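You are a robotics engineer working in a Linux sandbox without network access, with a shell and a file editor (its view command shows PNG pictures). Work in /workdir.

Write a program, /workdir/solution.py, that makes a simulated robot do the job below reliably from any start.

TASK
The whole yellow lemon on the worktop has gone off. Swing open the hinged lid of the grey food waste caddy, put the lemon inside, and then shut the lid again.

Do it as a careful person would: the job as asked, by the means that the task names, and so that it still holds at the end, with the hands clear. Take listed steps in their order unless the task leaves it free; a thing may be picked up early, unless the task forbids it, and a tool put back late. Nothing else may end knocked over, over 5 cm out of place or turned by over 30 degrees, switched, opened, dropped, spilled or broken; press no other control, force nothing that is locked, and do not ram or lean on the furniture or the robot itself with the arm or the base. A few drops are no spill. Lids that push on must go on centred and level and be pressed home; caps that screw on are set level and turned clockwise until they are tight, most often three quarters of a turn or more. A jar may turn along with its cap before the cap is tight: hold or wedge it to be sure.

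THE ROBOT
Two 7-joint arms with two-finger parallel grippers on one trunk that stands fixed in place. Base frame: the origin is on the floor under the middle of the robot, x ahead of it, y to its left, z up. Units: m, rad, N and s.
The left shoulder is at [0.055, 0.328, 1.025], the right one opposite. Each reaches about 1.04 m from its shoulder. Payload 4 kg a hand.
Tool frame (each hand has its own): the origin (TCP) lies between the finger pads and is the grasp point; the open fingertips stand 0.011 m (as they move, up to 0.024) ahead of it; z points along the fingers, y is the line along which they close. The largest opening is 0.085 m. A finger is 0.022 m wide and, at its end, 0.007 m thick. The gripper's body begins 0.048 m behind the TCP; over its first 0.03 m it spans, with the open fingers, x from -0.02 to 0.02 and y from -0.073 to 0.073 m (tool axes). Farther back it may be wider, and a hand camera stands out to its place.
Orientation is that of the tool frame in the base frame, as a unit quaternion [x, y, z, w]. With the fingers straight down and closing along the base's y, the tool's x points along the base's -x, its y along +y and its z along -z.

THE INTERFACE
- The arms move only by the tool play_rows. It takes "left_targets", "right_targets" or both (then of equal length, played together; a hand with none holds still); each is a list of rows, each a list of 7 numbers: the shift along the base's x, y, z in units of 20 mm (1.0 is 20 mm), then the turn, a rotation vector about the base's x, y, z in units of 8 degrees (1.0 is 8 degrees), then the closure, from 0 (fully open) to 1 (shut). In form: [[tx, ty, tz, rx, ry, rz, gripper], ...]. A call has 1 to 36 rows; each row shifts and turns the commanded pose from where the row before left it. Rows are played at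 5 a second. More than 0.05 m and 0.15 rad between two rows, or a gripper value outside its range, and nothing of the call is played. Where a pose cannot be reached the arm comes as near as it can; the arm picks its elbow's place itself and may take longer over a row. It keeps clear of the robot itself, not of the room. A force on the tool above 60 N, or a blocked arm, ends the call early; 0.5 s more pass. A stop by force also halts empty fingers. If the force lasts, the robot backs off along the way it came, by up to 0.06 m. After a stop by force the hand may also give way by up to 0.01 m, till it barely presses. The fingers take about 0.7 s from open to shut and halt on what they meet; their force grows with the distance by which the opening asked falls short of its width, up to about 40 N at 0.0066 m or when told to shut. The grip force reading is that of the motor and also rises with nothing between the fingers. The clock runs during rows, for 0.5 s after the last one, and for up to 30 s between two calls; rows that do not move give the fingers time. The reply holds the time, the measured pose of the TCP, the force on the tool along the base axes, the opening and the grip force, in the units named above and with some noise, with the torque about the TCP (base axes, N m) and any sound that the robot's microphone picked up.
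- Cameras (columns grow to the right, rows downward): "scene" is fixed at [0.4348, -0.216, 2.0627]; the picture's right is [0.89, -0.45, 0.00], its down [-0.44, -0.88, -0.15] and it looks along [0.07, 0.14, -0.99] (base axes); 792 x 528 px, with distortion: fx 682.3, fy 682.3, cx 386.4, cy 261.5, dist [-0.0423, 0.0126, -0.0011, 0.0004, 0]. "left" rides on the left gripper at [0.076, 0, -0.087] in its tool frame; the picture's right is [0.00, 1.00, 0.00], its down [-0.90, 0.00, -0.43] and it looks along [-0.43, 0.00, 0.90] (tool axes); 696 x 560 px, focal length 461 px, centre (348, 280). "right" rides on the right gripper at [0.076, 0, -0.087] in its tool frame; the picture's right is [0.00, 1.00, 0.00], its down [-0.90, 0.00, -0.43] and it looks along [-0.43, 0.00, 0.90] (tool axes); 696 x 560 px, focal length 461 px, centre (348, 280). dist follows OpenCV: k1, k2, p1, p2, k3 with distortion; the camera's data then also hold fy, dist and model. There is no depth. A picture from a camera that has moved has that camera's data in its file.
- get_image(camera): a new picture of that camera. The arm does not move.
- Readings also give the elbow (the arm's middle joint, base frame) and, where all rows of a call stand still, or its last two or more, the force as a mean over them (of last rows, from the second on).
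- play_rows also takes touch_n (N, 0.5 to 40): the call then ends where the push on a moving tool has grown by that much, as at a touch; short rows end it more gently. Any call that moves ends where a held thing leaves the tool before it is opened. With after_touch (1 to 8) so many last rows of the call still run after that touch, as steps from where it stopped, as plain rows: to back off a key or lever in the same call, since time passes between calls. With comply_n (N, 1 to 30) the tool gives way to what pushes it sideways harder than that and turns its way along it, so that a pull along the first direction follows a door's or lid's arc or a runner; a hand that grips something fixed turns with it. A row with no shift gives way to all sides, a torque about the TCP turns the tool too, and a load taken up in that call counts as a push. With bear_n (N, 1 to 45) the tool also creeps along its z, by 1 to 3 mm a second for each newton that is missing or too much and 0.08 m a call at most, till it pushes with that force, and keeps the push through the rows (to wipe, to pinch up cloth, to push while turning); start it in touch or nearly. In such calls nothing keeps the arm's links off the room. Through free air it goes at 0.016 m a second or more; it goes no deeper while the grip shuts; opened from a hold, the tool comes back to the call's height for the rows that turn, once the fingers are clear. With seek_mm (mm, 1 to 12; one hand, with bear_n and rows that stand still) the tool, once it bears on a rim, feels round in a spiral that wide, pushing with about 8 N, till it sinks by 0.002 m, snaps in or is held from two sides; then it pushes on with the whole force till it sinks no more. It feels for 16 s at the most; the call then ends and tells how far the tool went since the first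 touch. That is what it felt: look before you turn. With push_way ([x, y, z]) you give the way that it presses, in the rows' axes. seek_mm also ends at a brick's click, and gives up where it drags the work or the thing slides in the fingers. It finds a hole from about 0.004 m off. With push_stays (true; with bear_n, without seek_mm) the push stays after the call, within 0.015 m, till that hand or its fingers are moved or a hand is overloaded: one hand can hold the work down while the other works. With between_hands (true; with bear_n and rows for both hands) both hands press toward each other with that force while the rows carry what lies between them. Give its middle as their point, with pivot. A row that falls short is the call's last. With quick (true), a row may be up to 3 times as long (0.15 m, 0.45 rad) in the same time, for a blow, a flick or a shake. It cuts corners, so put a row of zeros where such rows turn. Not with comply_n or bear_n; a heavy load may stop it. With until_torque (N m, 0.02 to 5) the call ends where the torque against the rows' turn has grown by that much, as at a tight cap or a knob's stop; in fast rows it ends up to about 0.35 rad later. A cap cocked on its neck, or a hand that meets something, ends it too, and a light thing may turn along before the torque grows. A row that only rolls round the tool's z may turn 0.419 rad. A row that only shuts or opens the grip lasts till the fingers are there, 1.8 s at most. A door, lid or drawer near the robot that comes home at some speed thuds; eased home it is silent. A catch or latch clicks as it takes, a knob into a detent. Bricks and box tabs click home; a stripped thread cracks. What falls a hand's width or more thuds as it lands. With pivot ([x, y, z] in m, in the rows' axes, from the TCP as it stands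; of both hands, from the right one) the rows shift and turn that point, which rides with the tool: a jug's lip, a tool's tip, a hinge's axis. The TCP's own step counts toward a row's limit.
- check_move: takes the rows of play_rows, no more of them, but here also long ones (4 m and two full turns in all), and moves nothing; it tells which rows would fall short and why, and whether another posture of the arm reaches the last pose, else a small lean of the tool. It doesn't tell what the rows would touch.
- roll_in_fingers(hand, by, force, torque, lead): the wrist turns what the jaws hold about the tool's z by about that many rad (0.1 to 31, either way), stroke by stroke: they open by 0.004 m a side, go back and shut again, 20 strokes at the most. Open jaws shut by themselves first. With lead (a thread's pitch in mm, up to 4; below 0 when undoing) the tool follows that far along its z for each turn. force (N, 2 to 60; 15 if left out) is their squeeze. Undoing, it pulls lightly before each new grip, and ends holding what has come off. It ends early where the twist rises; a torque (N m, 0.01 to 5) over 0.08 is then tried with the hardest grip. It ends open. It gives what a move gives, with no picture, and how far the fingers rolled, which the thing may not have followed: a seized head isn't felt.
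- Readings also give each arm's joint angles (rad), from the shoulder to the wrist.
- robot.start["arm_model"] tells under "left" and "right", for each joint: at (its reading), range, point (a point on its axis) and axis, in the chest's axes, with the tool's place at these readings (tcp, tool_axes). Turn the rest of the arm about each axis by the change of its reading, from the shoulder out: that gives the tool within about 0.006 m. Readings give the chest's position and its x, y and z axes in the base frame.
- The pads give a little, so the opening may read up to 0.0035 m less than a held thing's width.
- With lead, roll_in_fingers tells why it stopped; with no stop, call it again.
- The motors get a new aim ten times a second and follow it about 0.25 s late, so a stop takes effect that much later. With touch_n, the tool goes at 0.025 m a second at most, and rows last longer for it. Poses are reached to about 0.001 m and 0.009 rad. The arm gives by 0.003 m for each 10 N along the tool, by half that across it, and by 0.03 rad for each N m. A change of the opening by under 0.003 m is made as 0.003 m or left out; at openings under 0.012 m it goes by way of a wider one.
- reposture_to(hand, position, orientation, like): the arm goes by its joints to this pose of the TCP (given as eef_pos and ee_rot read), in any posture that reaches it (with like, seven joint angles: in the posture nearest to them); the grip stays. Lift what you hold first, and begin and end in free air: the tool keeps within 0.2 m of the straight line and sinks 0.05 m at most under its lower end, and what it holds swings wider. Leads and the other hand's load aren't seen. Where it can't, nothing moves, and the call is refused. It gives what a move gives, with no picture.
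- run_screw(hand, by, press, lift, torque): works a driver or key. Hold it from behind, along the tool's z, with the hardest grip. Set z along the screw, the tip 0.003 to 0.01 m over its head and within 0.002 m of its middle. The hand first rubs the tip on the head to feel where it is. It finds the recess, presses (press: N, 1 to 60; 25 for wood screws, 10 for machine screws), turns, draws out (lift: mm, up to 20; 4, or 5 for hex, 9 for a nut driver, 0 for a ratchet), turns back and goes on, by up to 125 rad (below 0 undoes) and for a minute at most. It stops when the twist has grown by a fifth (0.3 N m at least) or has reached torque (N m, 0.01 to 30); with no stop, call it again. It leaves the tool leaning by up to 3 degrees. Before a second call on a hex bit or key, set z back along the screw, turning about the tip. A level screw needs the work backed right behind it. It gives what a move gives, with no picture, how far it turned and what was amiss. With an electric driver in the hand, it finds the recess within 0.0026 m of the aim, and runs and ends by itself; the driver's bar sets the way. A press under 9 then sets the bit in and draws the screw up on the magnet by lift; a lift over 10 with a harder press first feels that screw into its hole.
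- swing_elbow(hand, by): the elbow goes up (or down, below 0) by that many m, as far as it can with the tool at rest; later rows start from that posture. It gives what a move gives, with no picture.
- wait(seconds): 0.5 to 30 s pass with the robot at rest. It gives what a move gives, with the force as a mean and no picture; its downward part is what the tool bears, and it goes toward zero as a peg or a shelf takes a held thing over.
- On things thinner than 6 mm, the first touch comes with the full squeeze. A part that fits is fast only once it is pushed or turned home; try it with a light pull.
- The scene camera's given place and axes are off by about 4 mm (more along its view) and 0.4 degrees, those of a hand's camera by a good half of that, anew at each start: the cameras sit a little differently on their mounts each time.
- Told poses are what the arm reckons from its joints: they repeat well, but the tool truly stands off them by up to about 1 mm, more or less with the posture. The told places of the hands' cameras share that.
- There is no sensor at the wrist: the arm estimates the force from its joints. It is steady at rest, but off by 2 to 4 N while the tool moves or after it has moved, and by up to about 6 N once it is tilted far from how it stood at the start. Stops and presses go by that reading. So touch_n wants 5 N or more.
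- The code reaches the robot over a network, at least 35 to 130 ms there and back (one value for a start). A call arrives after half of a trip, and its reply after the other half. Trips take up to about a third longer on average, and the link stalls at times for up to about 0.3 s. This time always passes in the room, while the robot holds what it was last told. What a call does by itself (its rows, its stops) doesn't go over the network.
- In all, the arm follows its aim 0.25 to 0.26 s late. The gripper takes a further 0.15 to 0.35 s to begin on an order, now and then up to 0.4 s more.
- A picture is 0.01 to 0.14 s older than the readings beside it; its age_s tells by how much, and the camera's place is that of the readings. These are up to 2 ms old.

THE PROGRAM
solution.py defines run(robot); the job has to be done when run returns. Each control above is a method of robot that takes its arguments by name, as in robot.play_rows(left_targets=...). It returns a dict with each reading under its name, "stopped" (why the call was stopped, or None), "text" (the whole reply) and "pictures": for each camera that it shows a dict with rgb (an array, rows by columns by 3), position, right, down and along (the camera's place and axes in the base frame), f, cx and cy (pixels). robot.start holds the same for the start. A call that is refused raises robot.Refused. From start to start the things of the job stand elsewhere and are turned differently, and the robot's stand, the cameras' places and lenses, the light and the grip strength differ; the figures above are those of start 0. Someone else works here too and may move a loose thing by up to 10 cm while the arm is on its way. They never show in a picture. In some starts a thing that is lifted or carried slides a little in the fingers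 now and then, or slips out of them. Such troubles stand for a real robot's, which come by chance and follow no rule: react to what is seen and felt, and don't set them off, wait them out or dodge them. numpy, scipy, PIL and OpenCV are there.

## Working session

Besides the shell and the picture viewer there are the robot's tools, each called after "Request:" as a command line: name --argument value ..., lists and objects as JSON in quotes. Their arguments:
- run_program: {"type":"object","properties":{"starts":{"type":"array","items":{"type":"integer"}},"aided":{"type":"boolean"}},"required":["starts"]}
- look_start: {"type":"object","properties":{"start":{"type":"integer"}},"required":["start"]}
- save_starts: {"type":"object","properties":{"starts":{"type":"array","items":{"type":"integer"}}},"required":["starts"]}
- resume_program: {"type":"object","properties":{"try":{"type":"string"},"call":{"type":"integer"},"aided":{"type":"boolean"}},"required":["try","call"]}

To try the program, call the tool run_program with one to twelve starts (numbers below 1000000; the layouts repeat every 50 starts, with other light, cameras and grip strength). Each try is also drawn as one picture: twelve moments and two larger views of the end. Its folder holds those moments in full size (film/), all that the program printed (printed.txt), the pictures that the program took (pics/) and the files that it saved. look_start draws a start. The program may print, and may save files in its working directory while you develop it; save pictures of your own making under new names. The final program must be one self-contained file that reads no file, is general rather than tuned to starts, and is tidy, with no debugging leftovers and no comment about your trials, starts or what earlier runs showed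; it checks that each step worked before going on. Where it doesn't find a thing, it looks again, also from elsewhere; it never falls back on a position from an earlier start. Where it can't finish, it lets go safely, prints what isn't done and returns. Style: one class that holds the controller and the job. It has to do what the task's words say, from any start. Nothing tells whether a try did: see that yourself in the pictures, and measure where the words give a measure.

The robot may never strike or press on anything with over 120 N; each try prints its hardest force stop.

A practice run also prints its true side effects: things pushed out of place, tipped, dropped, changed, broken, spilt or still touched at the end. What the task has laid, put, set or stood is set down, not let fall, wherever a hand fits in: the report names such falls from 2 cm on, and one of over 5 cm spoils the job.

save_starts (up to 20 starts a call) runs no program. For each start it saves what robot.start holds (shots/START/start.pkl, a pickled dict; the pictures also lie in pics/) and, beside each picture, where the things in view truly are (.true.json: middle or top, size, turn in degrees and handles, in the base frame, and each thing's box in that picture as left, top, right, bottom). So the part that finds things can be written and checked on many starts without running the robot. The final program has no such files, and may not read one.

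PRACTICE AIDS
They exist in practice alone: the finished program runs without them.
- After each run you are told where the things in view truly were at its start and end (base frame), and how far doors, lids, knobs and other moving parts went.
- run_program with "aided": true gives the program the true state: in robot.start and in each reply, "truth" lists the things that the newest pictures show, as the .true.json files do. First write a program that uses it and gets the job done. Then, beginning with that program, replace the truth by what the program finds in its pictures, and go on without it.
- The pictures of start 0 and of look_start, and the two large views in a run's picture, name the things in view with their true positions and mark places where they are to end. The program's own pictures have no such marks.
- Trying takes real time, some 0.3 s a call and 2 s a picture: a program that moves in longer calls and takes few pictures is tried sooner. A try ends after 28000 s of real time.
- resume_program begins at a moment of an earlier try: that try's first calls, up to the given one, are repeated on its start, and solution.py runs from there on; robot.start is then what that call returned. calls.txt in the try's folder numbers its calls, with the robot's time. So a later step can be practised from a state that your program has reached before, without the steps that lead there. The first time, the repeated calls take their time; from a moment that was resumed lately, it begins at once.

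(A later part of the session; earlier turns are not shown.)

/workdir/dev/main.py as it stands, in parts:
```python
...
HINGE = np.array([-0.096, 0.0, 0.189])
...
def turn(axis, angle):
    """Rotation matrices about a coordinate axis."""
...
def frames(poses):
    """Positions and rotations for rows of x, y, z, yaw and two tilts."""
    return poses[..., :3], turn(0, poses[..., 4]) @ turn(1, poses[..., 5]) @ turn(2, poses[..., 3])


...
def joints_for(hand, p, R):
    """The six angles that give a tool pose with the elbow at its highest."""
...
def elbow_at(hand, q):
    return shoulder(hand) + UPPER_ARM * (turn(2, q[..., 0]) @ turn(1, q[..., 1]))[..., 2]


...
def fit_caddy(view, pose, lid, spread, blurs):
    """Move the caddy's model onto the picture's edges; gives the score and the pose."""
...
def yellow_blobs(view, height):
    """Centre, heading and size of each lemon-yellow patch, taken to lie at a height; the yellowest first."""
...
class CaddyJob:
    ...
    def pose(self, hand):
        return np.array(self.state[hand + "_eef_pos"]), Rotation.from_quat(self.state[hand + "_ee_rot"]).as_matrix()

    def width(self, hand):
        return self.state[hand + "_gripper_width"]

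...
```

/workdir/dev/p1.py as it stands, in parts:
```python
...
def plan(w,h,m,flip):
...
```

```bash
    def survey(self, hand):
        """Refine the caddy's pose from close by; gives how far it was off, or infinity if it isn't seen."""
        view = self.look(hand)
        score, pose = fit_caddy(view, self.caddy, self.lid, 0.008, (10, 5, 2.5, 1.2))
        if score < 0.35:
            return np.inf
        off = np.linalg.norm((pose - self.caddy)[:4] * [1, 1, 1, 0.1])
        self.caddy = pose
        return off

    def spot_lemon(self, camera):
        """The lemon's centre and heading if this camera shows all of it outside the caddy."""
        for centre, heading, (short, long) in yellow_blobs(self.look(camera), WORKTOP + LEMON_RADIUS):
            if 0.049 < short < 0.068 and long < 0.095 and not self.in_caddy(centre):
                return centre, heading
        return None

    def in_caddy(self, point):
        origin, axes = frames(self.caddy)
        return outside(*((point - origin) @ axes)[:2], 0.078, 0.091, 0.03) < 0

    def find_lemon(self):
        """Look for the lemon with the scene camera, then along the worktop with the hands."""
        for hand in SIDE:
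            self.rest(hand)
        lemon = self.spot_lemon("scene")
        along = np.cross(UP, self.inward)
        for offset in (0.2, -0.2, 0.45, -0.45, 0.7):
            if lemon is not None:
                break
            spot = self.strip_point(offset) + 0.35 * UP
            hand = "left" if spot[1] > 0 else "right"
            if self.travel(hand, *self.ease(hand, spot, np.column_stack([self.inward, -along, -UP]))):
                lemon = self.spot_lemon(hand)
        if lemon is None:
            raise RuntimeError("the lemon can't be found")
        return lemon

    def strip_point(self, offset):
        """A point on the free front strip of the worktop, so far to the left of the caddy."""
        point = self.caddy[:3] + offset * np.cross(UP, self.inward)
        return point + (self.front + 0.11 - point @ self.inward) * self.inward

    # ------------------------------------------------------------ planning

    def balls(self, hand):
        return np.vstack([hand_balls(self.width(hand)), self.load[hand]])

    def slack(self, hand, p, R, balls, lid, room):
        """Margins of tool poses: to the room, and to the arm's reach and joint ranges."""
        q = joints_for(hand, p, R)
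        wrist, elbow = p - HAND * R[..., 2], elbow_at(hand, q)
        forearm = wrist[..., None, :] + np.linspace(0, 1, 8)[:, None] * (elbow - wrist)[..., None, :]
        points = np.concatenate([placed(balls[:, :3], p, R), forearm], -2)
        origin, axes = frames(self.caddy)
        gap = np.minimum(caddy_gap((points - origin) @ axes, np.asarray(lid)[..., None]), points[..., 2] - WORKTOP)
        gap = np.minimum(gap, self.front + CLEAR_DEPTH - points @ self.inward)
        gap = (gap - np.r_[balls[:, 3], np.full(8, 0.052)]) / np.r_[np.full(len(balls), room), np.full(8, max(room, 0.03))]
        span = wrist - shoulder(hand)
        # With the elbow swung to the best side, the wrist has to bend only this much.
        least_bend = (np.arccos((unit(span) * R[..., 2]).sum(-1).clip(-1, 1))
                      - np.arccos((unit(span) * unit(wrist - elbow)).sum(-1).clip(-1, 1)))
        return np.stack([gap.min(-1), (0.732 - np.linalg.norm(span, axis=-1)) / 0.04, (2.5 - q[..., 2]) / 0.3,
                         (2.8 - np.abs(q[..., 3])) / 0.8, (q[..., 4] - 0.15) / 0.35, (2.45 - q[..., 4]) / 0.6,
                         (2.0 - least_bend) / 0.25, (2.95 - np.abs(q[..., 5])) / 0.7], -1)

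    def ease(self, hand, p, R):
        """A comfortable pose in free air near the given one."""
        balls, spread = self.balls(hand), np.array([0.02] * 3 + [0.15] * 3)

        def poses(changes):
            shift, twist = frames(changes)
            return p + shift, twist @ R

        def cost(changes):
            return penalty(self.slack(hand, *poses(changes), balls, self.lid, 0.04)) + 0.15 * ((changes / spread) ** 2).sum(1)

        return poses(minimise(cost, np.zeros(6), spread, 8)[0])

    def plan_route(self, hand, start, goal):
        """Poses along a short sweep of the joints that bends round the caddy."""
        first, last = joints_for(hand, *start), joints_for(hand, *goal)
        balls, t = self.balls(hand), np.linspace(0, 1, 25)[1:, None]

        def route(bends):
            return first + t * (last - first) + np.sin(np.pi * t) * bends[..., None, :6] + np.sin(2 * np.pi * t) * bends[..., None, 6:]

        def cost(bends):
            slack = self.slack(hand, *pose_for(hand, route(bends)), balls, self.lid, 0.05)
            slack[..., 0] = 1 + 2 * (slack[..., 0] - 1).clip(max=0) + 2 * slack[..., 0].clip(max=0)
            return penalty(slack).mean(1) + 0.3 * (bends[:, :6] ** 2 + 4 * bends[:, 6:] ** 2).sum(1)

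        size = min(1.0, np.abs(last - first).max() + 0.05)
        bends, _ = minimise(cost, np.zeros(12), size * np.repeat([0.3, 0.1], 6), 10, 96)
        p, R = pose_for(hand, route(bends))
        p[-1], R[-1] = goal
        return p, R

    def tab_pose(self, pinch, lean, lid, gap=0.0):
        """Tool poses that hold the tab, or stand off it by a gap, at lid angles and leans."""
        across, roll, flip = pinch
        origin, axes = frames(self.caddy)
        lid_axes = axes @ turn(1, -lid)
        R = lid_axes @ turn(1, -lean) @ turn(0, np.pi + roll)
        depth = 0.004 + TAB_WIDTH / 2 * abs(np.sin(roll)) if roll else 0.0025
        contact = np.array([across, 0, pad_tip(TAB_WIDTH * np.cos(roll)) - depth])
        return origin + axes @ HINGE + lid_axes @ (TAB + [gap, 0, 0]) - R @ contact, R * [flip, flip, 1]

    def plan_swings(self):
        """Ways to swing the lid, the best first: cost, hand, pinch and the lean at each angle of the arc."""
        balls, plans = hand_balls(0.075, with_fingertips=False), []
        for hand in SIDE:
            for across, roll, (low, high), (shut_low, shut_high) in PINCHES:
                for flip in (1, -1):
                    pinch = across, np.radians(roll), flip
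                    degrees = np.arange(low, high + 1, 2.5)
                    leans = np.radians(degrees)
                    p, R = self.tab_pose(pinch, leans, ARC[:, None])
                    costs = penalty(self.slack(hand, p, R, balls, ARC[:, None], 0.01)) + (degrees.clip(min=0) / 35) ** 4
                    costs[0, (degrees < shut_low) | (degrees > shut_high)] = np.inf
                    q = joints_for(hand, p, R)
                    total, trail = costs[0], []
                    for k in range(1, len(ARC)):
                        ways = total[:, None] + ((q[k] - q[k - 1][:, None]) ** 2).sum(-1) + 2 * (leans - leans[:, None]) ** 2
                        trail.append(ways.argmin(0))
                        total = ways.min(0) + costs[k]
                    picks = [total.argmin()]
                    for before in reversed(trail):
                        picks.append(before[picks[-1]])
                    plans.append((total.min() + 0.01 * abs(roll), hand, pinch, leans[picks[::-1]]))
        return sorted(plans, key=lambda plan: plan[0])

    def plan_grasp(self, hand, centre, heading):
        """The cost and pose of the best grip round the lemon's waist."""
        balls, limits = hand_balls(0.08), np.array([0.3, 0.95, 0.2])

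        def rotation(angles, yaw):
            return turn(2, yaw + angles[..., 0]) @ turn(1, angles[..., 1]) @ turn(0, np.pi + angles[..., 2])

        def cost(angles, yaw):
            R = rotation(angles, yaw)[:, None]
            p = centre + 0.003 * UP + np.array([0, 0, 0.05])[:, None] * UP - np.array([0, 0.05, 0])[:, None] * R[..., 2]
            slack = self.slack(hand, p, R, balls[balls[:, 2] < -0.02], self.lid, 0.015)
            return penalty(slack).mean(1) + 0.5 * ((angles / limits) ** 2 + 4 * (angles / limits) ** 8).sum(1)

        options = [(*minimise(lambda angles: cost(angles, yaw), np.zeros(3), limits / 2, 6), yaw) for yaw in (heading, heading + np.pi)]
        angles, value, yaw = min(options, key=lambda option: option[1])
        return value, centre + 0.003 * UP, rotation(angles, yaw)

    def plan_descent(self, hand, load):
        """The cost and poses of the best way from above the caddy down to its floor, or as deep as the arm gets."""
        origin, axes = frames(self.caddy)
        balls = np.vstack([hand_balls(0.07), load])
        lowest = CADDY_FLOOR + LEMON_REACH + 0.01

        def path(ends, t):
            bottom = ends[..., None, :6].clip(min=[-1, -1, lowest, -9, -9, -9])
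            top = bottom * [1, 1, 0, 1, 1, 1] + np.insert(ends[..., None, 6:], 2, 0.26, -1)
            p, R = frames(top + t[:, None] * (bottom - top))
            return origin + p @ axes.T, R * [1, -1, -1]

        def cost(ends, t=np.linspace(0, 1, 12)):
            p, R = path(ends, t)
            costs = penalty(self.slack(hand, p, R, balls, OPEN, 0.012))
            inside = outside(ends[:, 0], ends[:, 1], 0.05, 0.06, 0.02).clip(min=0)
            return (costs.mean(1) + costs.max(1) + 60 * np.abs(ends[:, 2] - lowest) + 1000 * inside
                    + (ends[:, 4:6] ** 2).sum(1) + (ends[:, 8:] ** 2).sum(1))

        rng = np.random.default_rng(0)
        seeds = np.zeros((3000, 11))
        seeds[:, :6] = rng.uniform([-0.05, -0.06, lowest, -np.pi, -0.65, -0.65], [0.05, 0.06, 0.14, np.pi, 0.65, 0.65], (3000, 6))
        seeds = seeds[np.argsort(cost(seeds, np.ones(1)))[:150]]
        spread = [0.01, 0.01, 0.015, 0.2, 0.1, 0.1, 0.03, 0.03, 0.1, 0.1, 0.1]
        results = []
        for _ in range(3):
            seeds = seeds[np.argsort(cost(seeds))]
            results.append(minimise(cost, seeds[0], spread, 16, 120))
            seeds = np.vstack([seeds[np.cos(seeds[:, 3] - seeds[0, 3]) < 0.8], seeds[-1]])
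        ends, value = min(results, key=lambda result: result[1])
        return value, *path(ends, np.linspace(0, 1, 12))

    # ------------------------------------------------------------ the lid

    def stand_off(self, pinch, lean, lid, distance):
        p, R = self.tab_pose(pinch, lean, lid, gap=0.008)
        return p - distance * R[:, 2], R

    def swing_once(self, plan, goal, press):
        """Pinch the tab and carry it along the lid's arc; tells whether the tab was held all the way."""
        _, hand, pinch, leans = plan
        arc, leans = (ARC, leans) if goal else (ARC[::-1], leans[::-1])
        if not self.travel(hand, *self.ease(hand, *self.stand_off(pinch, leans[0], arc[0], 0.1))):
            return False
        if self.survey(hand) > 0.03:
            return False
        self.follow(hand, *self.stand_off(pinch, leans[0], arc[0], 0.03), step=0.012)
        held = self.survey(hand) < 0.005
        if held:
            self.follow(hand, *self.stand_off(pinch, leans[0], arc[0], 0.0), step=0.005)
            held = self.follow(hand, *self.tab_pose(pinch, leans[0], arc[0], -press), step=0.002)
        width = TAB_WIDTH * np.cos(pinch[1])
        if held:
            self.grip(hand, width - 0.006)
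            held = abs(self.width(hand) - width) < 0.0035
        if held:
            angles = np.clip(arc, np.radians(0.5), OPEN - np.radians(1.5))
            p, R = self.tab_pose(pinch, leans, angles, -press / 2)
            held = self.follow(hand, p[1:-1], R[1:-1], step=0.01) and self.follow(hand, p[-1], R[-1], step=0.004)
            held = held and abs(self.width(hand) - width) < 0.0035
        if held:
            self.lid = goal
        self.grip(hand, FULL_OPENING)
        self.back_off(hand)
        return held

    def back_off(self, hand):
        """Take the open fingers away from the tab: outward from the hinge, then backward."""
        (p, R), (origin, axes) = self.aim[hand], frames(self.caddy)
        outward = unit((p - origin) @ axes * [1, 0, 1] - HINGE) @ axes.T
        self.follow(hand, [p + 0.008 * outward, p + 0.008 * outward - 0.03 * R[:, 2]], [R, R], step=0.006)
        self.follow(hand, *self.ease(hand, p + 0.008 * outward - 0.1 * R[:, 2], R), step=0.015)

    def swing_lid(self, goal):
        for attempt in range(6):
            if self.lid == goal:
                return
            plan = self.plan_swings()[attempt // 3]
            if not (self.swing_once(plan, goal, 0.001 + 0.0005 * attempt) and self.survey(plan[1]) < 0.015):
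                self.find_caddy()
        if self.lid != goal:
            raise RuntimeError("the lid's tab can't be held")

    # ------------------------------------------------------------ the lemon

    def lemon_balls(self, R, heading):
        """The lemon in the frame of a tool that has just gripped it."""
        along = turn(2, heading)[:, 0] @ R
        return np.array([[*(k * along - 0.003 * UP @ R), radius] for k, radius in ((-0.022, 0.021), (0, 0.03), (0.022, 0.021))])

    def holds_lemon(self, hand):
        if self.opening[hand] == 0 and self.width(hand) > 0.035:
            return True
        self.load[hand] = np.zeros((0, 4))
        return False

    def pick_lemon(self, hand, lemon):
        for distance in (0.11, 0.06):
            _, p, R = self.plan_grasp(hand, *lemon)
            if not self.travel(hand, *self.ease(hand, p - distance * R[:, 2], R)):
                return False
            expected, lemon = lemon, self.spot_lemon(hand)
            if lemon is None or np.linalg.norm(lemon[0] - expected[0]) > distance / 4:
                return False
        _, p, R = self.plan_grasp(hand, *lemon)
        self.follow(hand, p - 0.05 * R[:, 2], R, step=0.01)
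        if self.follow(hand, p, R, step=0.005, touch_n=15):
            self.grip(hand, 0.0)
        if not self.holds_lemon(hand):
            self.grip(hand, FULL_OPENING)
            self.follow(hand, p - 0.08 * R[:, 2], R, step=0.015)
            return False
        self.load[hand] = self.lemon_balls(R, lemon[1])
        self.follow(hand, p + 0.05 * UP, R, step=0.01)
        return self.holds_lemon(hand)

    def set_down(self, hand, floor, opening):
        """Lower the held lemon onto what lies under it and let go."""
        (p, R), load = self.aim[hand], self.load[hand]
        clearance = (placed(load[:, :3], p, R)[:, 2] - load[:, 3]).min() - floor
        if clearance > 0:
            self.follow(hand, p - clearance * UP, R, step=0.004, touch_n=10)
        self.load[hand] = np.zeros((0, 4))
        self.grip(hand, opening)

    def hand_over(self, hand):
        """Lay the held lemon on the worktop where the other arm reaches it well."""
        other, = set(SIDE) - {hand}
        p, R = self.aim[hand]
        balls = self.balls(hand)

        def poses(choices):
            spots = np.array([self.strip_point(offset) for offset in choices[:, 0]])
            return spots + (p[2] - WORKTOP) * UP, turn(2, choices[:, 1]) @ R

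        def cost(choices):
            spots, turned = poses(choices)
            distance = np.linalg.norm((spots - shoulder(other))[:, :2], axis=1)
            return (penalty(self.slack(hand, spots, turned, balls, self.lid, 0.04)) + 20 * (distance - 0.6).clip(min=0)
                    + 100 * (0.24 - np.abs(choices[:, 0])).clip(min=0))

        offset = (p - self.caddy[:3]) @ np.cross(UP, self.inward)
        (spot,), (R,) = poses(minimise(cost, [0.3 * np.sign(offset), 0], [0.08, 0.6], 6)[0][None])
        if self.travel(hand, spot, R) and self.holds_lemon(hand):
            self.set_down(hand, WORKTOP, FULL_OPENING)
            self.follow(hand, self.aim[hand][0] - 0.1 * R[:, 2], R, step=0.015)

    def put_in(self, hand):
        """Take the held lemon down to the caddy's floor; tells whether it is seen to lie there."""
        for _ in range(3):
            _, p, R = self.plan_descent(hand, self.load[hand])
            if not (self.travel(hand, p[0], R[0]) and self.holds_lemon(hand)):
                return False
            before = self.caddy
            off = self.survey(hand)
            if off < 0.008:
                p = p + self.caddy[:3] - before[:3]
                break
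            if off == np.inf:
                self.find_caddy()
        else:
            return False
        self.follow(hand, p, R, step=0.008)
        reached = np.linalg.norm(p - self.aim[hand][0], axis=1).argmin()
        if self.holds_lemon(hand):
            self.set_down(hand, max(self.caddy[2] + CADDY_FLOOR, self.aim[hand][0][2] - 0.06), 0.072)
        inside = self.sees_lemon_inside(hand)
        self.follow(hand, p[reached::-1], R[reached::-1], step=0.012)
        self.grip(hand, FULL_OPENING)
        return self.sees_lemon_inside(hand) or inside

    def sees_lemon_inside(self, hand):
        blobs = yellow_blobs(self.look(hand), self.caddy[2] + CADDY_FLOOR + LEMON_RADIUS)
        return any(self.in_caddy(centre) and size[0] > 0.015 for centre, _, size in blobs)

    def bin_lemon(self):
        for _ in range(7):
            lemon = self.find_lemon()
            grasps = {hand: self.plan_grasp(hand, *lemon) for hand in SIDE}
            descents = {hand: self.plan_descent(hand, self.lemon_balls(grasps[hand][2], lemon[1]))[0] for hand in SIDE}
            picker, placer = min(((a, b) for a in SIDE for b in SIDE),
                                 key=lambda pair: grasps[pair[0]][0] + descents[pair[1]] + 3 * (pair[0] != pair[1]))
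            if self.pick_lemon(picker, lemon):
                if picker != placer:
                    self.hand_over(picker)
                elif self.put_in(picker):
                    return
            self.let_go()
        raise RuntimeError("the lemon can't be brought into the caddy")

    # ------------------------------------------------------------ the job

    def let_go(self):
        for hand in SIDE:
            if self.holds_lemon(hand):
                self.hand_over(hand)
            if self.opening[hand] != FULL_OPENING:
                self.grip(hand, FULL_OPENING)

    def run(self):
        steps = [("open the lid", lambda: self.swing_lid(OPEN)), ("put the lemon inside", self.bin_lemon),
                 ("shut the lid", lambda: self.swing_lid(0.0))]
        try:
            for hand in SIDE:
                self.unfold(hand)
            self.find_caddy()
            while steps:
                steps[0][1]()
                steps.pop(0)
            print("Done: the lemon lies in the caddy and the lid is shut.")
        except (RuntimeError, self.robot.Refused) as trouble:
            print(f"Not done: {', '.join(name for name, _ in steps)} ({trouble}).")
            self.let_go()
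        if self.caddy is not None:
            for hand in SIDE:
                self.rest(hand)


def run(robot):
    CaddyJob(robot).run()
E
cat > dev/p3.py <<'E'
import sys,time,pickle; sys.path.insert(0,'/workdir/dev')
from lay import layout
from main import *
class Fake:
    Refused=KeyError
    def __init__(s,k): s.start=pickle.load(open(f'/workdir/shots/{k}/start.pkl','rb'))
def job(s):
    w=layout(s); j=CaddyJob(Fake(s)); j.caddy=np.r_[w.origin,w.yaw,0,0]
    j.inward,j.front=worktop_edge(j.robot.start['pictures']['scene'],w.origin); return j,w
if __name__=='__main__':
  for s in (map(int,sys.argv[1:]) if sys.argv[1:] else range(30)):
    j,w=job(s); t=time.time(); pl=j.plan_swings()[0]; t1=time.time()
    print(s,w.origin[:2],'%4.0f'%np.degrees(w.yaw),'swing %.1f'%pl[0],pl[1],np.array(pl[2]),np.degrees(pl[3][::6]),'%.1fs'%(t1-t),'lemon',w.true_lemon[:2])
    j.lid=OPEN
    for h in SIDE:
        g=j.plan_grasp(h,w.true_lemon,w.true_axis); load=j.lemon_balls(g[2],w.true_axis); t=time.time(); v,p,R=j.plan_descent(h,load)
        sl=j.slack(h,p,R,np.vstack([hand_balls(.07),load]),OPEN,.012).min(0)
        print('    %5s grasp %6.1f tilt %2.0f | desc %6.1f h %.3f tilt %2.0f..%2.0f gap %.2f min %.2f@%d %.1fs'%(h,g[0],np.degrees(np.arccos(-g[2][2,2])),v,p[-1,2]-.9,*np.degrees(np.arccos(-R[[0,-1],2,2])),sl[0],sl[1:].min(),sl[1:].argmin()+1,time.time()-t))
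E
python3 dev/p3.py
```

```text
0 [ 0.577 -0.186]   28 swing 0.6 right [-0.009  0.     1.   ] [ 12.5 -25.  -70. ] 0.1s lemon [0.528 0.049]
     left grasp    0.0 tilt  0 | desc    0.1 h 0.054 tilt 26..17 gap 1.08 min 0.97@1 0.4s
    right grasp    0.0 tilt  0 | desc    1.0 h 0.054 tilt  2.. 2 gap 0.05 min 0.86@6 0.4s
1 [ 0.71 -0.32]  -83 swing 0.9 right [-0.009  0.244 -1.   ] [12.5 12.5  5. ] 0.1s lemon [0.617 0.178]
     left grasp    0.0 tilt  0 | desc    8.4 h 0.164 tilt 58..53 gap 0.44 min 0.37@1 0.4s
    right grasp    0.1 tilt 26 | desc    0.0 h 0.054 tilt  8.. 6 gap 1.00 min 0.99@1 0.4s
2 [0.649 0.058]  -93 swing 0.6 left [-0.009  0.244 -1.   ] [ 15.   -7.5 -37.5] 0.1s lemon [0.606 0.3  ]
     left grasp    0.0 tilt  2 | desc    0.0 h 0.054 tilt 10.. 8 gap 0.98 min 1.01@1 0.4s
    right grasp    0.7 tilt 39 | desc    0.1 h 0.054 tilt 18..12 gap 0.97 min 0.94@1 0.4s
3 [ 0.604 -0.206] -155 swing 0.9 right [ 0.009  0.    -1.   ] [ -45.  -105.  -162.5] 0.1s lemon [0.715 0.252]
     left grasp    0.0 tilt  5 | desc    0.2 h 0.054 tilt 34..24 gap 0.94 min 0.94@1 0.4s
    right grasp   22.9 tilt 42 | desc    0.0 h 0.054 tilt  6.. 2 gap 1.02 min 1.02@6 0.4s
4 [ 0.663 -0.243] -135 swing 0.7 right [0.009 0.    1.   ] [ -90.  -142.5 -187.5] 0.1s lemon [0.725 0.184]
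     left grasp    0.1 tilt 15 | desc    1.8 h 0.054 tilt 53..36 gap 0.42 min 0.15@1 0.4s
    right grasp    0.3 tilt 35 | desc    0.0 h 0.054 tilt  7.. 4 gap 1.02 min 1.01@6 0.4s
5 [ 0.583 -0.306]  -59 swing 0.5 right [-0.009  0.    -1.   ] [  7.5 -15.  -45. ] 0.1s lemon [0.538 0.221]
     left grasp    0.0 tilt  0 | desc    7.0 h 0.114 tilt 61..49 gap 0.02 min 0.14@1 0.4s
    right grasp    0.1 tilt 20 | desc    0.0 h 0.054 tilt  5.. 2 gap 1.07 min 1.00@6 0.4s
6 [ 0.607 -0.362]  143 swing 0.8 right [0.009 0.    1.   ] [ -77.5 -137.5 -182.5] 0.1s lemon [0.601 0.109]
     left grasp    0.0 tilt  0 | desc    6.2 h 0.126 tilt 59..46 gap 0.39 min 0.24@1 0.4s
    right grasp    0.1 tilt 18 | desc    0.0 h 0.054 tilt  4.. 2 gap 1.16 min 1.01@6 0.4s
7 [ 0.424 -0.527]   54 swing 1.0 right [-0.009 -0.244  1.   ] [  5. -25. -50.] 0.1s lemon [ 0.669 -0.226]
     left grasp    0.9 tilt 40 | desc    7.9 h 0.150 tilt 67..55 gap 0.33 min 0.32@1 0.5s
    right grasp    0.0 tilt  0 | desc    0.0 h 0.054 tilt  0.. 0 gap 1.09 min 1.18@6 0.4s
8 [ 0.679 -0.261] -160 swing 0.9 right [ 0.009  0.    -1.   ] [ -45. -105. -165.] 0.1s lemon [0.701 0.103]
     left grasp    0.1 tilt 11 | desc    2.5 h 0.064 tilt 47..40 gap 0.32 min 0.15@1 0.4s
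    right grasp    0.2 tilt 29 | desc    0.0 h 0.054 tilt 11.. 5 gap 1.00 min 1.00@1 0.4s
9 [ 0.673 -0.41 ]  -83 swing 0.5 right [-0.009  0.244  1.   ] [  7.5  -7.5 -22.5] 0.1s lemon [0.632 0.069]
     left grasp    0.0 tilt  0 | desc   10.3 h 0.186 tilt 70..63 gap 0.35 min 0.58@1 0.4s
    right grasp    0.1 tilt 16 | desc    0.0 h 0.054 tilt  7.. 4 gap 1.00 min 1.00@6 0.4s
10 [ 0.618 -0.091]  143 swing 0.6 right [0.009 0.    1.   ] [ -90.  -132.5 -177.5] 0.1s lemon [0.553 0.35 ]
     left grasp    0.0 tilt  0 | desc    0.1 h 0.054 tilt 24..14 gap 0.96 min 0.96@1 0.4s
    right grasp    0.7 tilt 39 | desc    0.0 h 0.054 tilt  5.. 8 gap 1.00 min 0.99@6 0.4s
11 [ 0.569 -0.12 ] -139 swing 0.9 right [ 0.009  0.    -1.   ] [ -45.  -105.  -162.5] 0.1s lemon [0.607 0.331]
     left grasp    0.0 tilt  0 | desc    0.0 h 0.054 tilt 16..11 gap 1.01 min 0.98@1 0.4s
    right grasp    0.6 tilt 39 | desc    0.0 h 0.054 tilt  5.. 5 gap 1.00 min 1.02@6 0.4s
12 [ 0.586 -0.249]  -62 swing 0.5 right [-0.009  0.122  1.   ] [  5.  -15.  -37.5] 0.1s lemon [0.492 0.137]
     left grasp    0.0 tilt  0 | desc    4.4 h 0.092 tilt 62..39 gap 0.02 min 0.54@1 0.4s
    right grasp    0.0 tilt  0 | desc    0.0 h 0.054 tilt  1.. 1 gap 1.07 min 1.02@6 0.4s
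13 [ 0.632 -0.196]   48 swing 0.7 right [-0.009  0.     1.   ] [ 20. -15. -60.] 0.1s lemon [0.651 0.268]
     left grasp    0.0 tilt  0 | desc    0.2 h 0.054 tilt 35..26 gap 0.94 min 0.94@1 0.4s
    right grasp    0.7 tilt 39 | desc    0.1 h 0.054 tilt 15..16 gap 0.91 min 0.92@6 0.4s
14 [ 0.557 -0.276]  -91 swing 1.2 right [0.009 0.    1.   ] [ -65. -115. -155.] 0.1s lemon [0.528 0.035]
     left grasp    0.0 tilt  0 | desc    0.6 h 0.054 tilt 40..32 gap 0.54 min 0.79@1 0.4s
    right grasp    0.0 tilt  1 | desc    0.0 h 0.054 tilt  0.. 0 gap 1.01 min 1.01@6 0.4s
15 [ 0.555 -0.264]  -68 swing 0.6 right [-0.009  0.244  1.   ] [  7.5 -22.5 -50. ] 0.1s lemon [0.503 0.32 ]
     left grasp    0.0 tilt  0 | desc    4.4 h 0.100 tilt 45..36 gap 0.11 min 0.56@1 0.4s
    right grasp    0.2 tilt 31 | desc    0.0 h 0.054 tilt  1.. 1 gap 1.03 min 1.15@6 0.4s
16 [ 0.654 -0.069]    9 swing 1.3 right [-0.009  0.122  1.   ] [ 27.5  -5.  -50. ] 0.1s lemon [0.683 0.112]
     left grasp    0.1 tilt 11 | desc    0.2 h 0.054 tilt 32..23 gap 0.93 min 0.98@1 0.4s
    right grasp    0.3 tilt 34 | desc    2.7 h 0.073 tilt 38..29 gap 0.00 min 0.78@1 0.4s
17 [ 0.644 -0.15 ]  -12 swing 0.9 right [-0.009  0.122  1.   ] [ 20. -10. -50.] 0.1s lemon [0.619 0.309]
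     left grasp    0.0 tilt  0 | desc    1.6 h 0.054 tilt 43..31 gap 0.10 min 0.60@1 0.4s
    right grasp    0.8 tilt 36 | desc    0.2 h 0.054 tilt 19..19 gap 0.72 min 1.02@1 0.4s
18 [ 0.609 -0.197]  -75 swing 0.9 right [-0.009  0.244  1.   ] [10.  -5.  -7.5] 0.1s lemon [0.714 0.091]
     left grasp    0.2 tilt 18 | desc    1.0 h 0.054 tilt 44..35 gap 0.33 min 0.67@1 0.4s
    right grasp    2.8 tilt 39 | desc    0.0 h 0.054 tilt  2.. 1 gap 1.08 min 0.98@6 0.4s
19 [ 0.58  -0.258]  -74 swing 0.7 right [-0.009  0.244 -1.   ] [  7.5 -15.  -30. ] 0.1s lemon [0.506 0.17 ]
     left grasp    0.0 tilt  0 | desc    2.2 h 0.059 tilt 41..40 gap 0.00 min 0.58@1 0.4s
    right grasp    0.0 tilt  6 | desc    0.0 h 0.054 tilt  2.. 1 gap 1.17 min 0.99@6 0.4s
20 [ 0.653 -0.122]  -49 swing 0.5 right [-0.009  0.244 -1.   ] [ 10.  -12.5 -42.5] 0.1s lemon [0.574 0.077]
     left grasp    0.0 tilt  9 | desc    3.9 h 0.091 tilt 52..38 gap 0.01 min 0.82@1 0.4s
    right grasp    0.1 tilt  8 | desc    0.0 h 0.054 tilt  7.. 3 gap 1.03 min 0.99@1 0.4s
21 [ 0.64  -0.154]  -42 swing 0.6 right [-0.009  0.122  1.   ] [ 15.  -12.5 -42.5] 0.1s lemon [0.689 0.331]
     left grasp    0.0 tilt  0 | desc    5.3 h 0.109 tilt 48..45 gap 0.00 min 0.69@1 0.4s
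    right grasp    1.1 tilt 45 | desc    0.0 h 0.054 tilt  6.. 3 gap 1.04 min 0.99@6 0.4s
22 [0.606 0.013]  162 swing 0.6 right [0.009 0.    1.   ] [ -90. -135. -180.] 0.1s lemon [0.537 0.389]
     left grasp    0.0 tilt  0 | desc    0.0 h 0.054 tilt 10.. 9 gap 0.95 min 0.97@1 0.4s
    right grasp    1.1 tilt 42 | desc    0.0 h 0.054 tilt 10.. 7 gap 0.97 min 1.02@1 0.4s
23 [ 0.71  -0.222] -155 swing 0.9 right [ 0.009  0.    -1.   ] [ -47.5 -107.5 -167.5] 0.1s lemon [0.737 0.393]
     left grasp    0.0 tilt  9 | desc    2.1 h 0.054 tilt 53..38 gap 0.42 min 0.05@1 0.4s
    right grasp    5.6 tilt 59 | desc    0.0 h 0.054 tilt 16..10 gap 0.99 min 1.04@1 0.4s
24 [ 0.662 -0.237] -129 swing 0.7 right [0.009 0.    1.   ] [ -90. -135. -180.] 0.1s lemon [0.666 0.405]
     left grasp    0.0 tilt  0 | desc    1.4 h 0.054 tilt 45..34 gap 0.54 min 0.20@1 0.4s
    right grasp   12.7 tilt 61 | desc    0.0 h 0.054 tilt  6.. 3 gap 1.03 min 0.99@6 0.4s
25 [ 0.561 -0.266]   24 swing 0.5 right [-0.009  0.     1.   ] [  7.5 -27.5 -75. ] 0.1s lemon [0.535 0.058]
     left grasp    0.0 tilt  0 | desc    0.3 h 0.054 tilt 34..29 gap 1.19 min 0.92@1 0.4s
    right grasp    0.0 tilt  0 | desc    0.3 h 0.054 tilt 15..16 gap 0.54 min 0.94@7 0.4s
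26 [ 0.691 -0.221]    4 swing 1.2 right [-0.009  0.     1.   ] [ 27.5 -15.  -60. ] 0.1s lemon [0.592 0.04 ]
     left grasp    0.0 tilt  0 | desc    1.9 h 0.054 tilt 55..37 gap 0.06 min 0.45@1 0.4s
    right grasp    0.0 tilt  2 | desc    3.9 h 0.099 tilt 13.. 4 gap 0.00 min 0.83@1 0.4s
27 [ 0.648 -0.356]   83 swing 0.7 right [-0.009 -0.244  1.   ] [10.  -5.  -7.5] 0.1s lemon [0.706 0.12 ]
     left grasp    0.0 tilt  8 | desc    7.1 h 0.144 tilt 60..49 gap 0.57 min 0.33@1 0.4s
    right grasp    1.2 tilt 39 | desc    0.0 h 0.054 tilt  6.. 3 gap 1.23 min 1.00@6 0.4s
28 [ 0.666 -0.286]   26 swing 0.9 right [-0.009  0.     1.   ] [ 22.5 -17.5 -62.5] 0.1s lemon [0.64  0.354]
     left grasp    0.0 tilt  0 | desc    3.5 h 0.068 tilt 51..41 gap 0.14 min 0.00@1 0.4s
    right grasp    1.5 tilt 45 | desc    0.9 h 0.054 tilt 33..29 gap 0.29 min 1.00@1 0.4s
29 [ 0.665 -0.31 ]  158 swing 0.9 right [0.009 0.    1.   ] [ -70.  -130.  -187.5] 0.1s lemon [0.582 0.191]
     left grasp    0.0 tilt  0 | desc    5.9 h 0.123 tilt 59..46 gap 0.41 min 0.32@1 0.4s
    right grasp    0.1 tilt 21 | desc    0.0 h 0.054 tilt  9.. 4 gap 1.02 min 1.00@1 0.4s
```

```bash
cd /workdir && cat > dev/log.py <<'E'


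import pickle, time as _time
np.set_printoptions(precision=3, suppress=True, linewidth=200)
class Logged(CaddyJob):
    truth = {}
    views = []
    def t(s): return '%5.1f' % s.state['time_s']
    def true_caddy(s):
        c, l = s.truth.get('food waste caddy'), s.truth.get('food waste caddy lid')
        return None if not (c and l) else (np.array(c['centre']), np.radians(c['yaw'] - 90), l['now'], np.array(l['handles'][0]))
    def err(s):
        t = s.true_caddy()
        if t is None or s.caddy is None: return ''
        o, A = frames(s.caddy); L = A @ turn(1, -s.lid)
        return 'true %s lid %.0f xy err %s tab err(u,s,n) %s' % (t[0][:2], t[2], np.round((o - t[0])[:2] * 1000), np.round((o + A @ HINGE + L @ [.196, 0, .004] - t[3]) @ L * 1000, 1))
    def look(s, camera):
        v = super().look(camera)
        for t in s.state.get('truth') or []: s.truth[t['name']] = t
        s.views.append(dict(view=dict(v), camera=camera, caddy=s.caddy, lid=s.lid, truth=dict(s.truth), why=__import__('inspect').stack()[1].function, t=s.state['time_s']))
        s.last = v
        return v
    def note(s, hand, reply):
        aim = s.aim[hand]; ok = super().note(hand, reply)
        if not ok: print(s.t(), '  !!', hand, reply['stopped'], [k for k in reply if 'reach' in k], (s.pose(hand)[0] - aim[0]) * 1000, '%.3f' % Rotation.from_matrix(s.pose(hand)[1] @ aim[1].T).magnitude(), s.state[hand + '_joint angles'])
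        for l in reply['text'].split('\n'):
            if 'sound' in l or 'thud' in l or 'heard' in l: print(s.t(), '  ##', l)
        return ok
    def survey(s, hand):
        r = super().survey(hand)
        print(s.t(), 'survey %.4f score %.2f' % (r, fit_caddy(s.last, s.caddy, s.lid, 0.0001, (1.2,))[0]), s.err()); return r
    def find_caddy(s):
        super().find_caddy(); print(s.t(), 'find_caddy', s.caddy, '%.0f' % np.degrees(s.lid), s.err())
    def spot_lemon(s, camera):
        r = super().spot_lemon(camera); t = s.truth.get('lemon')
        print(s.t(), 'lemon', camera, r and (r[0], round(float(r[1]), 2)), t and t['centre'], '' if r else yellow_blobs(s.last, .929)); return r
    def grip(s, hand, o):
        super().grip(hand, o)
        if o < .08: print(s.t(), 'grip', hand, '%.4f' % o, s.width(hand), s.state[hand + '_grasp_force'], s.state[hand + '_wrist_force'])
    def raise_elbow(s, hand):
        e = lambda: np.linalg.norm(elbow_at(hand, joints_for(hand, *s.aim[hand])) - s.state[hand + '_elbow']); a = e()
        super().raise_elbow(hand)
        print(s.t(), 'at', hand, s.pose(hand)[0], 'elbow off %.3f -> %.3f' % (a, e()), np.round(s.state[hand + '_joint angles'], 2))
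    def swing_once(s, plan, goal, press):
        print(s.t(), 'SWING %.1f' % plan[0], plan[1], np.array(plan[2]), np.degrees(plan[3][::4])); r = super().swing_once(plan, goal, press); print(s.t(), 'swing', r); return r
    def pick_lemon(s, hand, lemon):
        r = super().pick_lemon(hand, lemon); print(s.t(), 'PICK', hand, r, s.width(hand)); return r
    def put_in(s, hand):
        r = super().put_in(hand); print(s.t(), 'PUT', hand, r, s.truth.get('lemon', {}).get('centre'), s.err()); return r
    def hand_over(s, hand):
        print(s.t(), 'HANDOVER'); super().hand_over(hand)
    def set_down(s, hand, floor, o):
        a = s.pose(hand)[0]; super().set_down(hand, floor, o); print(s.t(), 'set_down', a, s.pose(hand)[0], 'tilt %.0f' % np.degrees(np.arccos(-s.pose(hand)[1][2, 2])))
def run(robot):
    j = Logged(robot); j.views = []; j.truth = {}
    try: j.run()
    finally:
        for v in j.views: v['view'].pop('gradients', None)
        pickle.dump(j.views, open('views.pkl', 'wb'))
        print('END', j.t(), 'cpu %.0f' % _time.process_time())
E
cat dev/main.py dev/log.py > solution.py
```

```text
(no output)
```

Request:
run_program --starts '[0]' --aided true

```text
start 0: the program ran to its end; ended at 170 s after 60 calls; force stops 0; side effects: none; picture: runs/014_start0/film.png
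truly, at the start (base frame, m): food waste caddy lid middle [0.578, -0.186, 1.095], turned to -0.0 degrees (shut 0.0, open 108.0); lemon middle [0.528, 0.049, 0.928]; food waste caddy middle [0.577, -0.186, 0.994], turned 118.0 degrees; food waste caddy handle middle [0.494, -0.23, 1.053], turned to -94.0 degrees (shut -94.0, open 94.0)
truly, at the end (base frame, m): food waste caddy lid middle [0.566, -0.189, 1.095], turned to -0.0 degrees (shut 0.0, open 108.0); lemon middle [0.591, -0.204, 0.932]; food waste caddy middle [0.565, -0.19, 0.994], turned 117.0 degrees
truly, parts that move: food waste caddy lid turns from 0 (shut) to 108 (open) degrees: -0 at the start, -0 to 108 on the way, -0 at the end; food waste caddy handle turns from -94 (shut) to 94 (open) degrees: -94 at the start, -94 to -94 on the way, -94 at the end; spray rocker turns from 12 (shut) to 0 (open) degrees: 0 at the start, 0 to 0 on the way, 0 at the end; spray head slides from 0 (shut) to 150 (open) mm: -0 at the start, -0 to -0 on the way, -0 at the end; tap spout turns from -29 (shut) to 75 (open) degrees: -29.3 at the start, -29.3 to -29.3 on the way, -29.3 at the end
ng True
 52.6 survey 0.0114 score 0.55 true [ 0.565 -0.192] lid 108 xy err [1. 0.] tab err(u,s,n) [-3.4  0.6 -0.7]
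 58.2 at right [ 0.137 -0.677  1.178] elbow off 0.007 -> 0.007 [-0.8  -0.02  0.56  1.46  0.    1.56  0.  ]
 58.2 lemon scene (array([0.523, 0.044, 0.929]), -0.37) [0.528, 0.049, 0.928] 
 68.7 at left [0.523 0.044 1.042] elbow off 0.100 -> 0.052 [ 0.36  0.61 -0.39  1.06  0.22  1.5  -0.33]
 68.7 lemon left (array([0.53 , 0.048, 0.929]), 2.77) [0.528, 0.049, 0.928] 
 70.2 at left [0.53  0.048 0.992] elbow off 0.055 -> 0.055 [ 0.34  0.64 -0.38  1.17  0.23  1.37 -0.33]
 70.2 lemon left (array([0.531, 0.048, 0.929]), 2.76) [0.528, 0.049, 0.928] 
 76.7 grip left 0.0000 0.0497 38.1 [-1.1, 0.0, 2.4]
 78.5 PICK left True 0.0497
 82.6 at left [ 0.567 -0.122  1.156] elbow off 0.039 -> 0.039 [ 0.6   0.66 -0.35  0.68  0.26  1.42 -0.43]
 82.6 survey inf score 0.44 true [ 0.565 -0.192] lid 108 xy err [1. 0.] tab err(u,s,n) [-3.4  0.6 -0.7]
 93.4 at left [0.137 0.677 1.177] elbow off 0.006 -> 0.006 [-1.04 -0.01  0.31  1.46  0.    1.55  0.  ]
 93.4 find_caddy [ 0.558 -0.195  0.897  0.485 -0.004  0.009] 108 true [ 0.565 -0.192] lid 108 xy err [-7. -3.] tab err(u,s,n) [-1.1 -1.2  5.1]
106.1 at left [ 0.514 -0.142  1.158] elbow off 0.040 -> 0.040 [ 0.7   0.65 -0.38  0.67  0.35  1.52 -0.54]
106.1 survey 0.0071 score 0.50 true [ 0.565 -0.192] lid 108 xy err [-0. -1.] tab err(u,s,n) [-1.8 -0.8  1.6]
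115.9 grip left 0.0720 0.0716 0.0 [1.5, 0.2, 1.1]
115.9 set_down [ 0.585 -0.201  0.954] [ 0.584 -0.201  0.937] tilt 16
122.4 PUT left True [0.59, -0.205, 0.932] true [ 0.565 -0.192] lid 108 xy err [-0. -1.] tab err(u,s,n) [-1.8 -0.8  1.6]
122.4 SWING 0.5 right [-0.009  0.     1.   ] [ 10. -10. -40. -70.]
133.2 at left [0.138 0.677 1.179] elbow off 0.006 -> 0.006 [-1.04 -0.01  0.31  1.45  0.    1.56  0.01]
138.3 at right [ 0.364 -0.296  1.376] elbow off 0.020 -> 0.020 [-0.25 -0.26  0.07  1.19 -0.44  1.7   0.63]
138.3 survey 0.0025 score 0.59 true [ 0.565 -0.192] lid 108 xy err [1. 1.] tab err(u,s,n) [-3.3 -1.4 -0.5]
140.6 survey 0.0019 score 0.50 true [ 0.565 -0.192] lid 108 xy err [ 0. -0.] tab err(u,s,n) [-3.1  2.8 -2.9]
146.6 grip right 0.0640 0.0698 30.7 [1.5, -0.5, 3.5]
161.5 swing True
161.5 survey 0.0044 score 0.50 true [ 0.565 -0.19 ] lid -0 xy err [-3. -2.] tab err(u,s,n) [-2.9  3.  -2.8]
Done: the lemon lies in the caddy and the lid is shut.
169.5 at right [ 0.138 -0.678  1.178] elbow off 0.005 -> 0.005 [-0.98 -0.01  0.38  1.45  0.    1.56  0.  ]
END 169.5 cpu 9
```

```bash
cd /workdir; cat $(ls -d runs/* | tail -1)/printed.txt
```

```text
 20.4 find_caddy [ 0.572 -0.188  0.897  0.484 -0.001  0.002] 0 true [ 0.577 -0.186] lid -0 xy err [-5. -2.] tab err(u,s,n) [-6.3  0.2 -3.4]
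 20.4 SWING 0.6 right [-0.009  0.     1.   ] [ 12.5 -10.  -40.  -70. ]
 29.9 at right [ 0.648 -0.147  1.198] elbow off 0.023 -> 0.023 [ 0.2   0.57 -0.22  0.65  0.11  1.61  0.14]
 29.9 survey 0.0065 score 0.53 true [ 0.577 -0.186] lid -0 xy err [ 0. -1.] tab err(u,s,n) [-0.8  0.7 -1.3]
 31.9 survey 0.0026 score 0.46 true [ 0.577 -0.186] lid -0 xy err [-1. -2.] tab err(u,s,n) [-2.1 -0.9 -0.3]
 37.3 grip right 0.0640 0.0698 32.0 [2.1, -0.8, 0.2]
 52.6 swing True
 52.6 survey 0.0114 score 0.55 true [ 0.565 -0.192] lid 108 xy err [1. 0.] tab err(u,s,n) [-3.4  0.6 -0.7]
 58.2 at right [ 0.137 -0.677  1.178] elbow off 0.007 -> 0.007 [-0.8  -0.02  0.56  1.46  0.    1.56  0.  ]
 58.2 lemon scene (array([0.523, 0.044, 0.929]), -0.37) [0.528, 0.049, 0.928] 
 68.7 at left [0.523 0.044 1.042] elbow off 0.100 -> 0.052 [ 0.36  0.61 -0.39  1.06  0.22  1.5  -0.33]
 68.7 lemon left (array([0.53 , 0.048, 0.929]), 2.77) [0.528, 0.049, 0.928] 
 70.2 at left [0.53  0.048 0.992] elbow off 0.055 -> 0.055 [ 0.34  0.64 -0.38  1.17  0.23  1.37 -0.33]
 70.2 lemon left (array([0.531, 0.048, 0.929]), 2.76) [0.528, 0.049, 0.928] 
 76.7 grip left 0.0000 0.0497 38.1 [-1.1, 0.0, 2.4]
 78.5 PICK left True 0.0497
 82.6 at left [ 0.567 -0.122  1.156] elbow off 0.039 -> 0.039 [ 0.6   0.66 -0.35  0.68  0.26  1.42 -0.43]
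 82.6 survey inf score 0.44 true [ 0.565 -0.192] lid 108 xy err [1. 0.] tab err(u,s,n) [-3.4  0.6 -0.7]
 93.4 at left [0.137 0.677 1.177] elbow off 0.006 -> 0.006 [-1.04 -0.01  0.31  1.46  0.    1.55  0.  ]
 93.4 find_caddy [ 0.558 -0.195  0.897  0.485 -0.004  0.009] 108 true [ 0.565 -0.192] lid 108 xy err [-7. -3.] tab err(u,s,n) [-1.1 -1.2  5.1]
106.1 at left [ 0.514 -0.142  1.158] elbow off 0.040 -> 0.040 [ 0.7   0.65 -0.38  0.67  0.35  1.52 -0.54]
106.1 survey 0.0071 score 0.50 true [ 0.565 -0.192] lid 108 xy err [-0. -1.] tab err(u,s,n) [-1.8 -0.8  1.6]
115.9 grip left 0.0720 0.0716 0.0 [1.5, 0.2, 1.1]
115.9 set_down [ 0.585 -0.201  0.954] [ 0.584 -0.201  0.937] tilt 16
122.4 PUT left True [0.59, -0.205, 0.932] true [ 0.565 -0.192] lid 108 xy err [-0. -1.] tab err(u,s,n) [-1.8 -0.8  1.6]
122.4 SWING 0.5 right [-0.009  0.     1.   ] [ 10. -10. -40. -70.]
133.2 at left [0.138 0.677 1.179] elbow off 0.006 -> 0.006 [-1.04 -0.01  0.31  1.45  0.    1.56  0.01]
138.3 at right [ 0.364 -0.296  1.376] elbow off 0.020 -> 0.020 [-0.25 -0.26  0.07  1.19 -0.44  1.7   0.63]
138.3 survey 0.0025 score 0.59 true [ 0.565 -0.192] lid 108 xy err [1. 1.] tab err(u,s,n) [-3.3 -1.4 -0.5]
140.6 survey 0.0019 score 0.50 true [ 0.565 -0.192] lid 108 xy err [ 0. -0.] tab err(u,s,n) [-3.1  2.8 -2.9]
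146.6 grip right 0.0640 0.0698 30.7 [1.5, -0.5, 3.5]
161.5 swing True
161.5 survey 0.0044 score 0.50 true [ 0.565 -0.19 ] lid -0 xy err [-3. -2.] tab err(u,s,n) [-2.9  3.  -2.8]
Done: the lemon lies in the caddy and the lid is shut.
169.5 at right [ 0.138 -0.678  1.178] elbow off 0.005 -> 0.005 [-0.98 -0.01  0.38  1.45  0.    1.56  0.  ]
END 169.5 cpu 9
```

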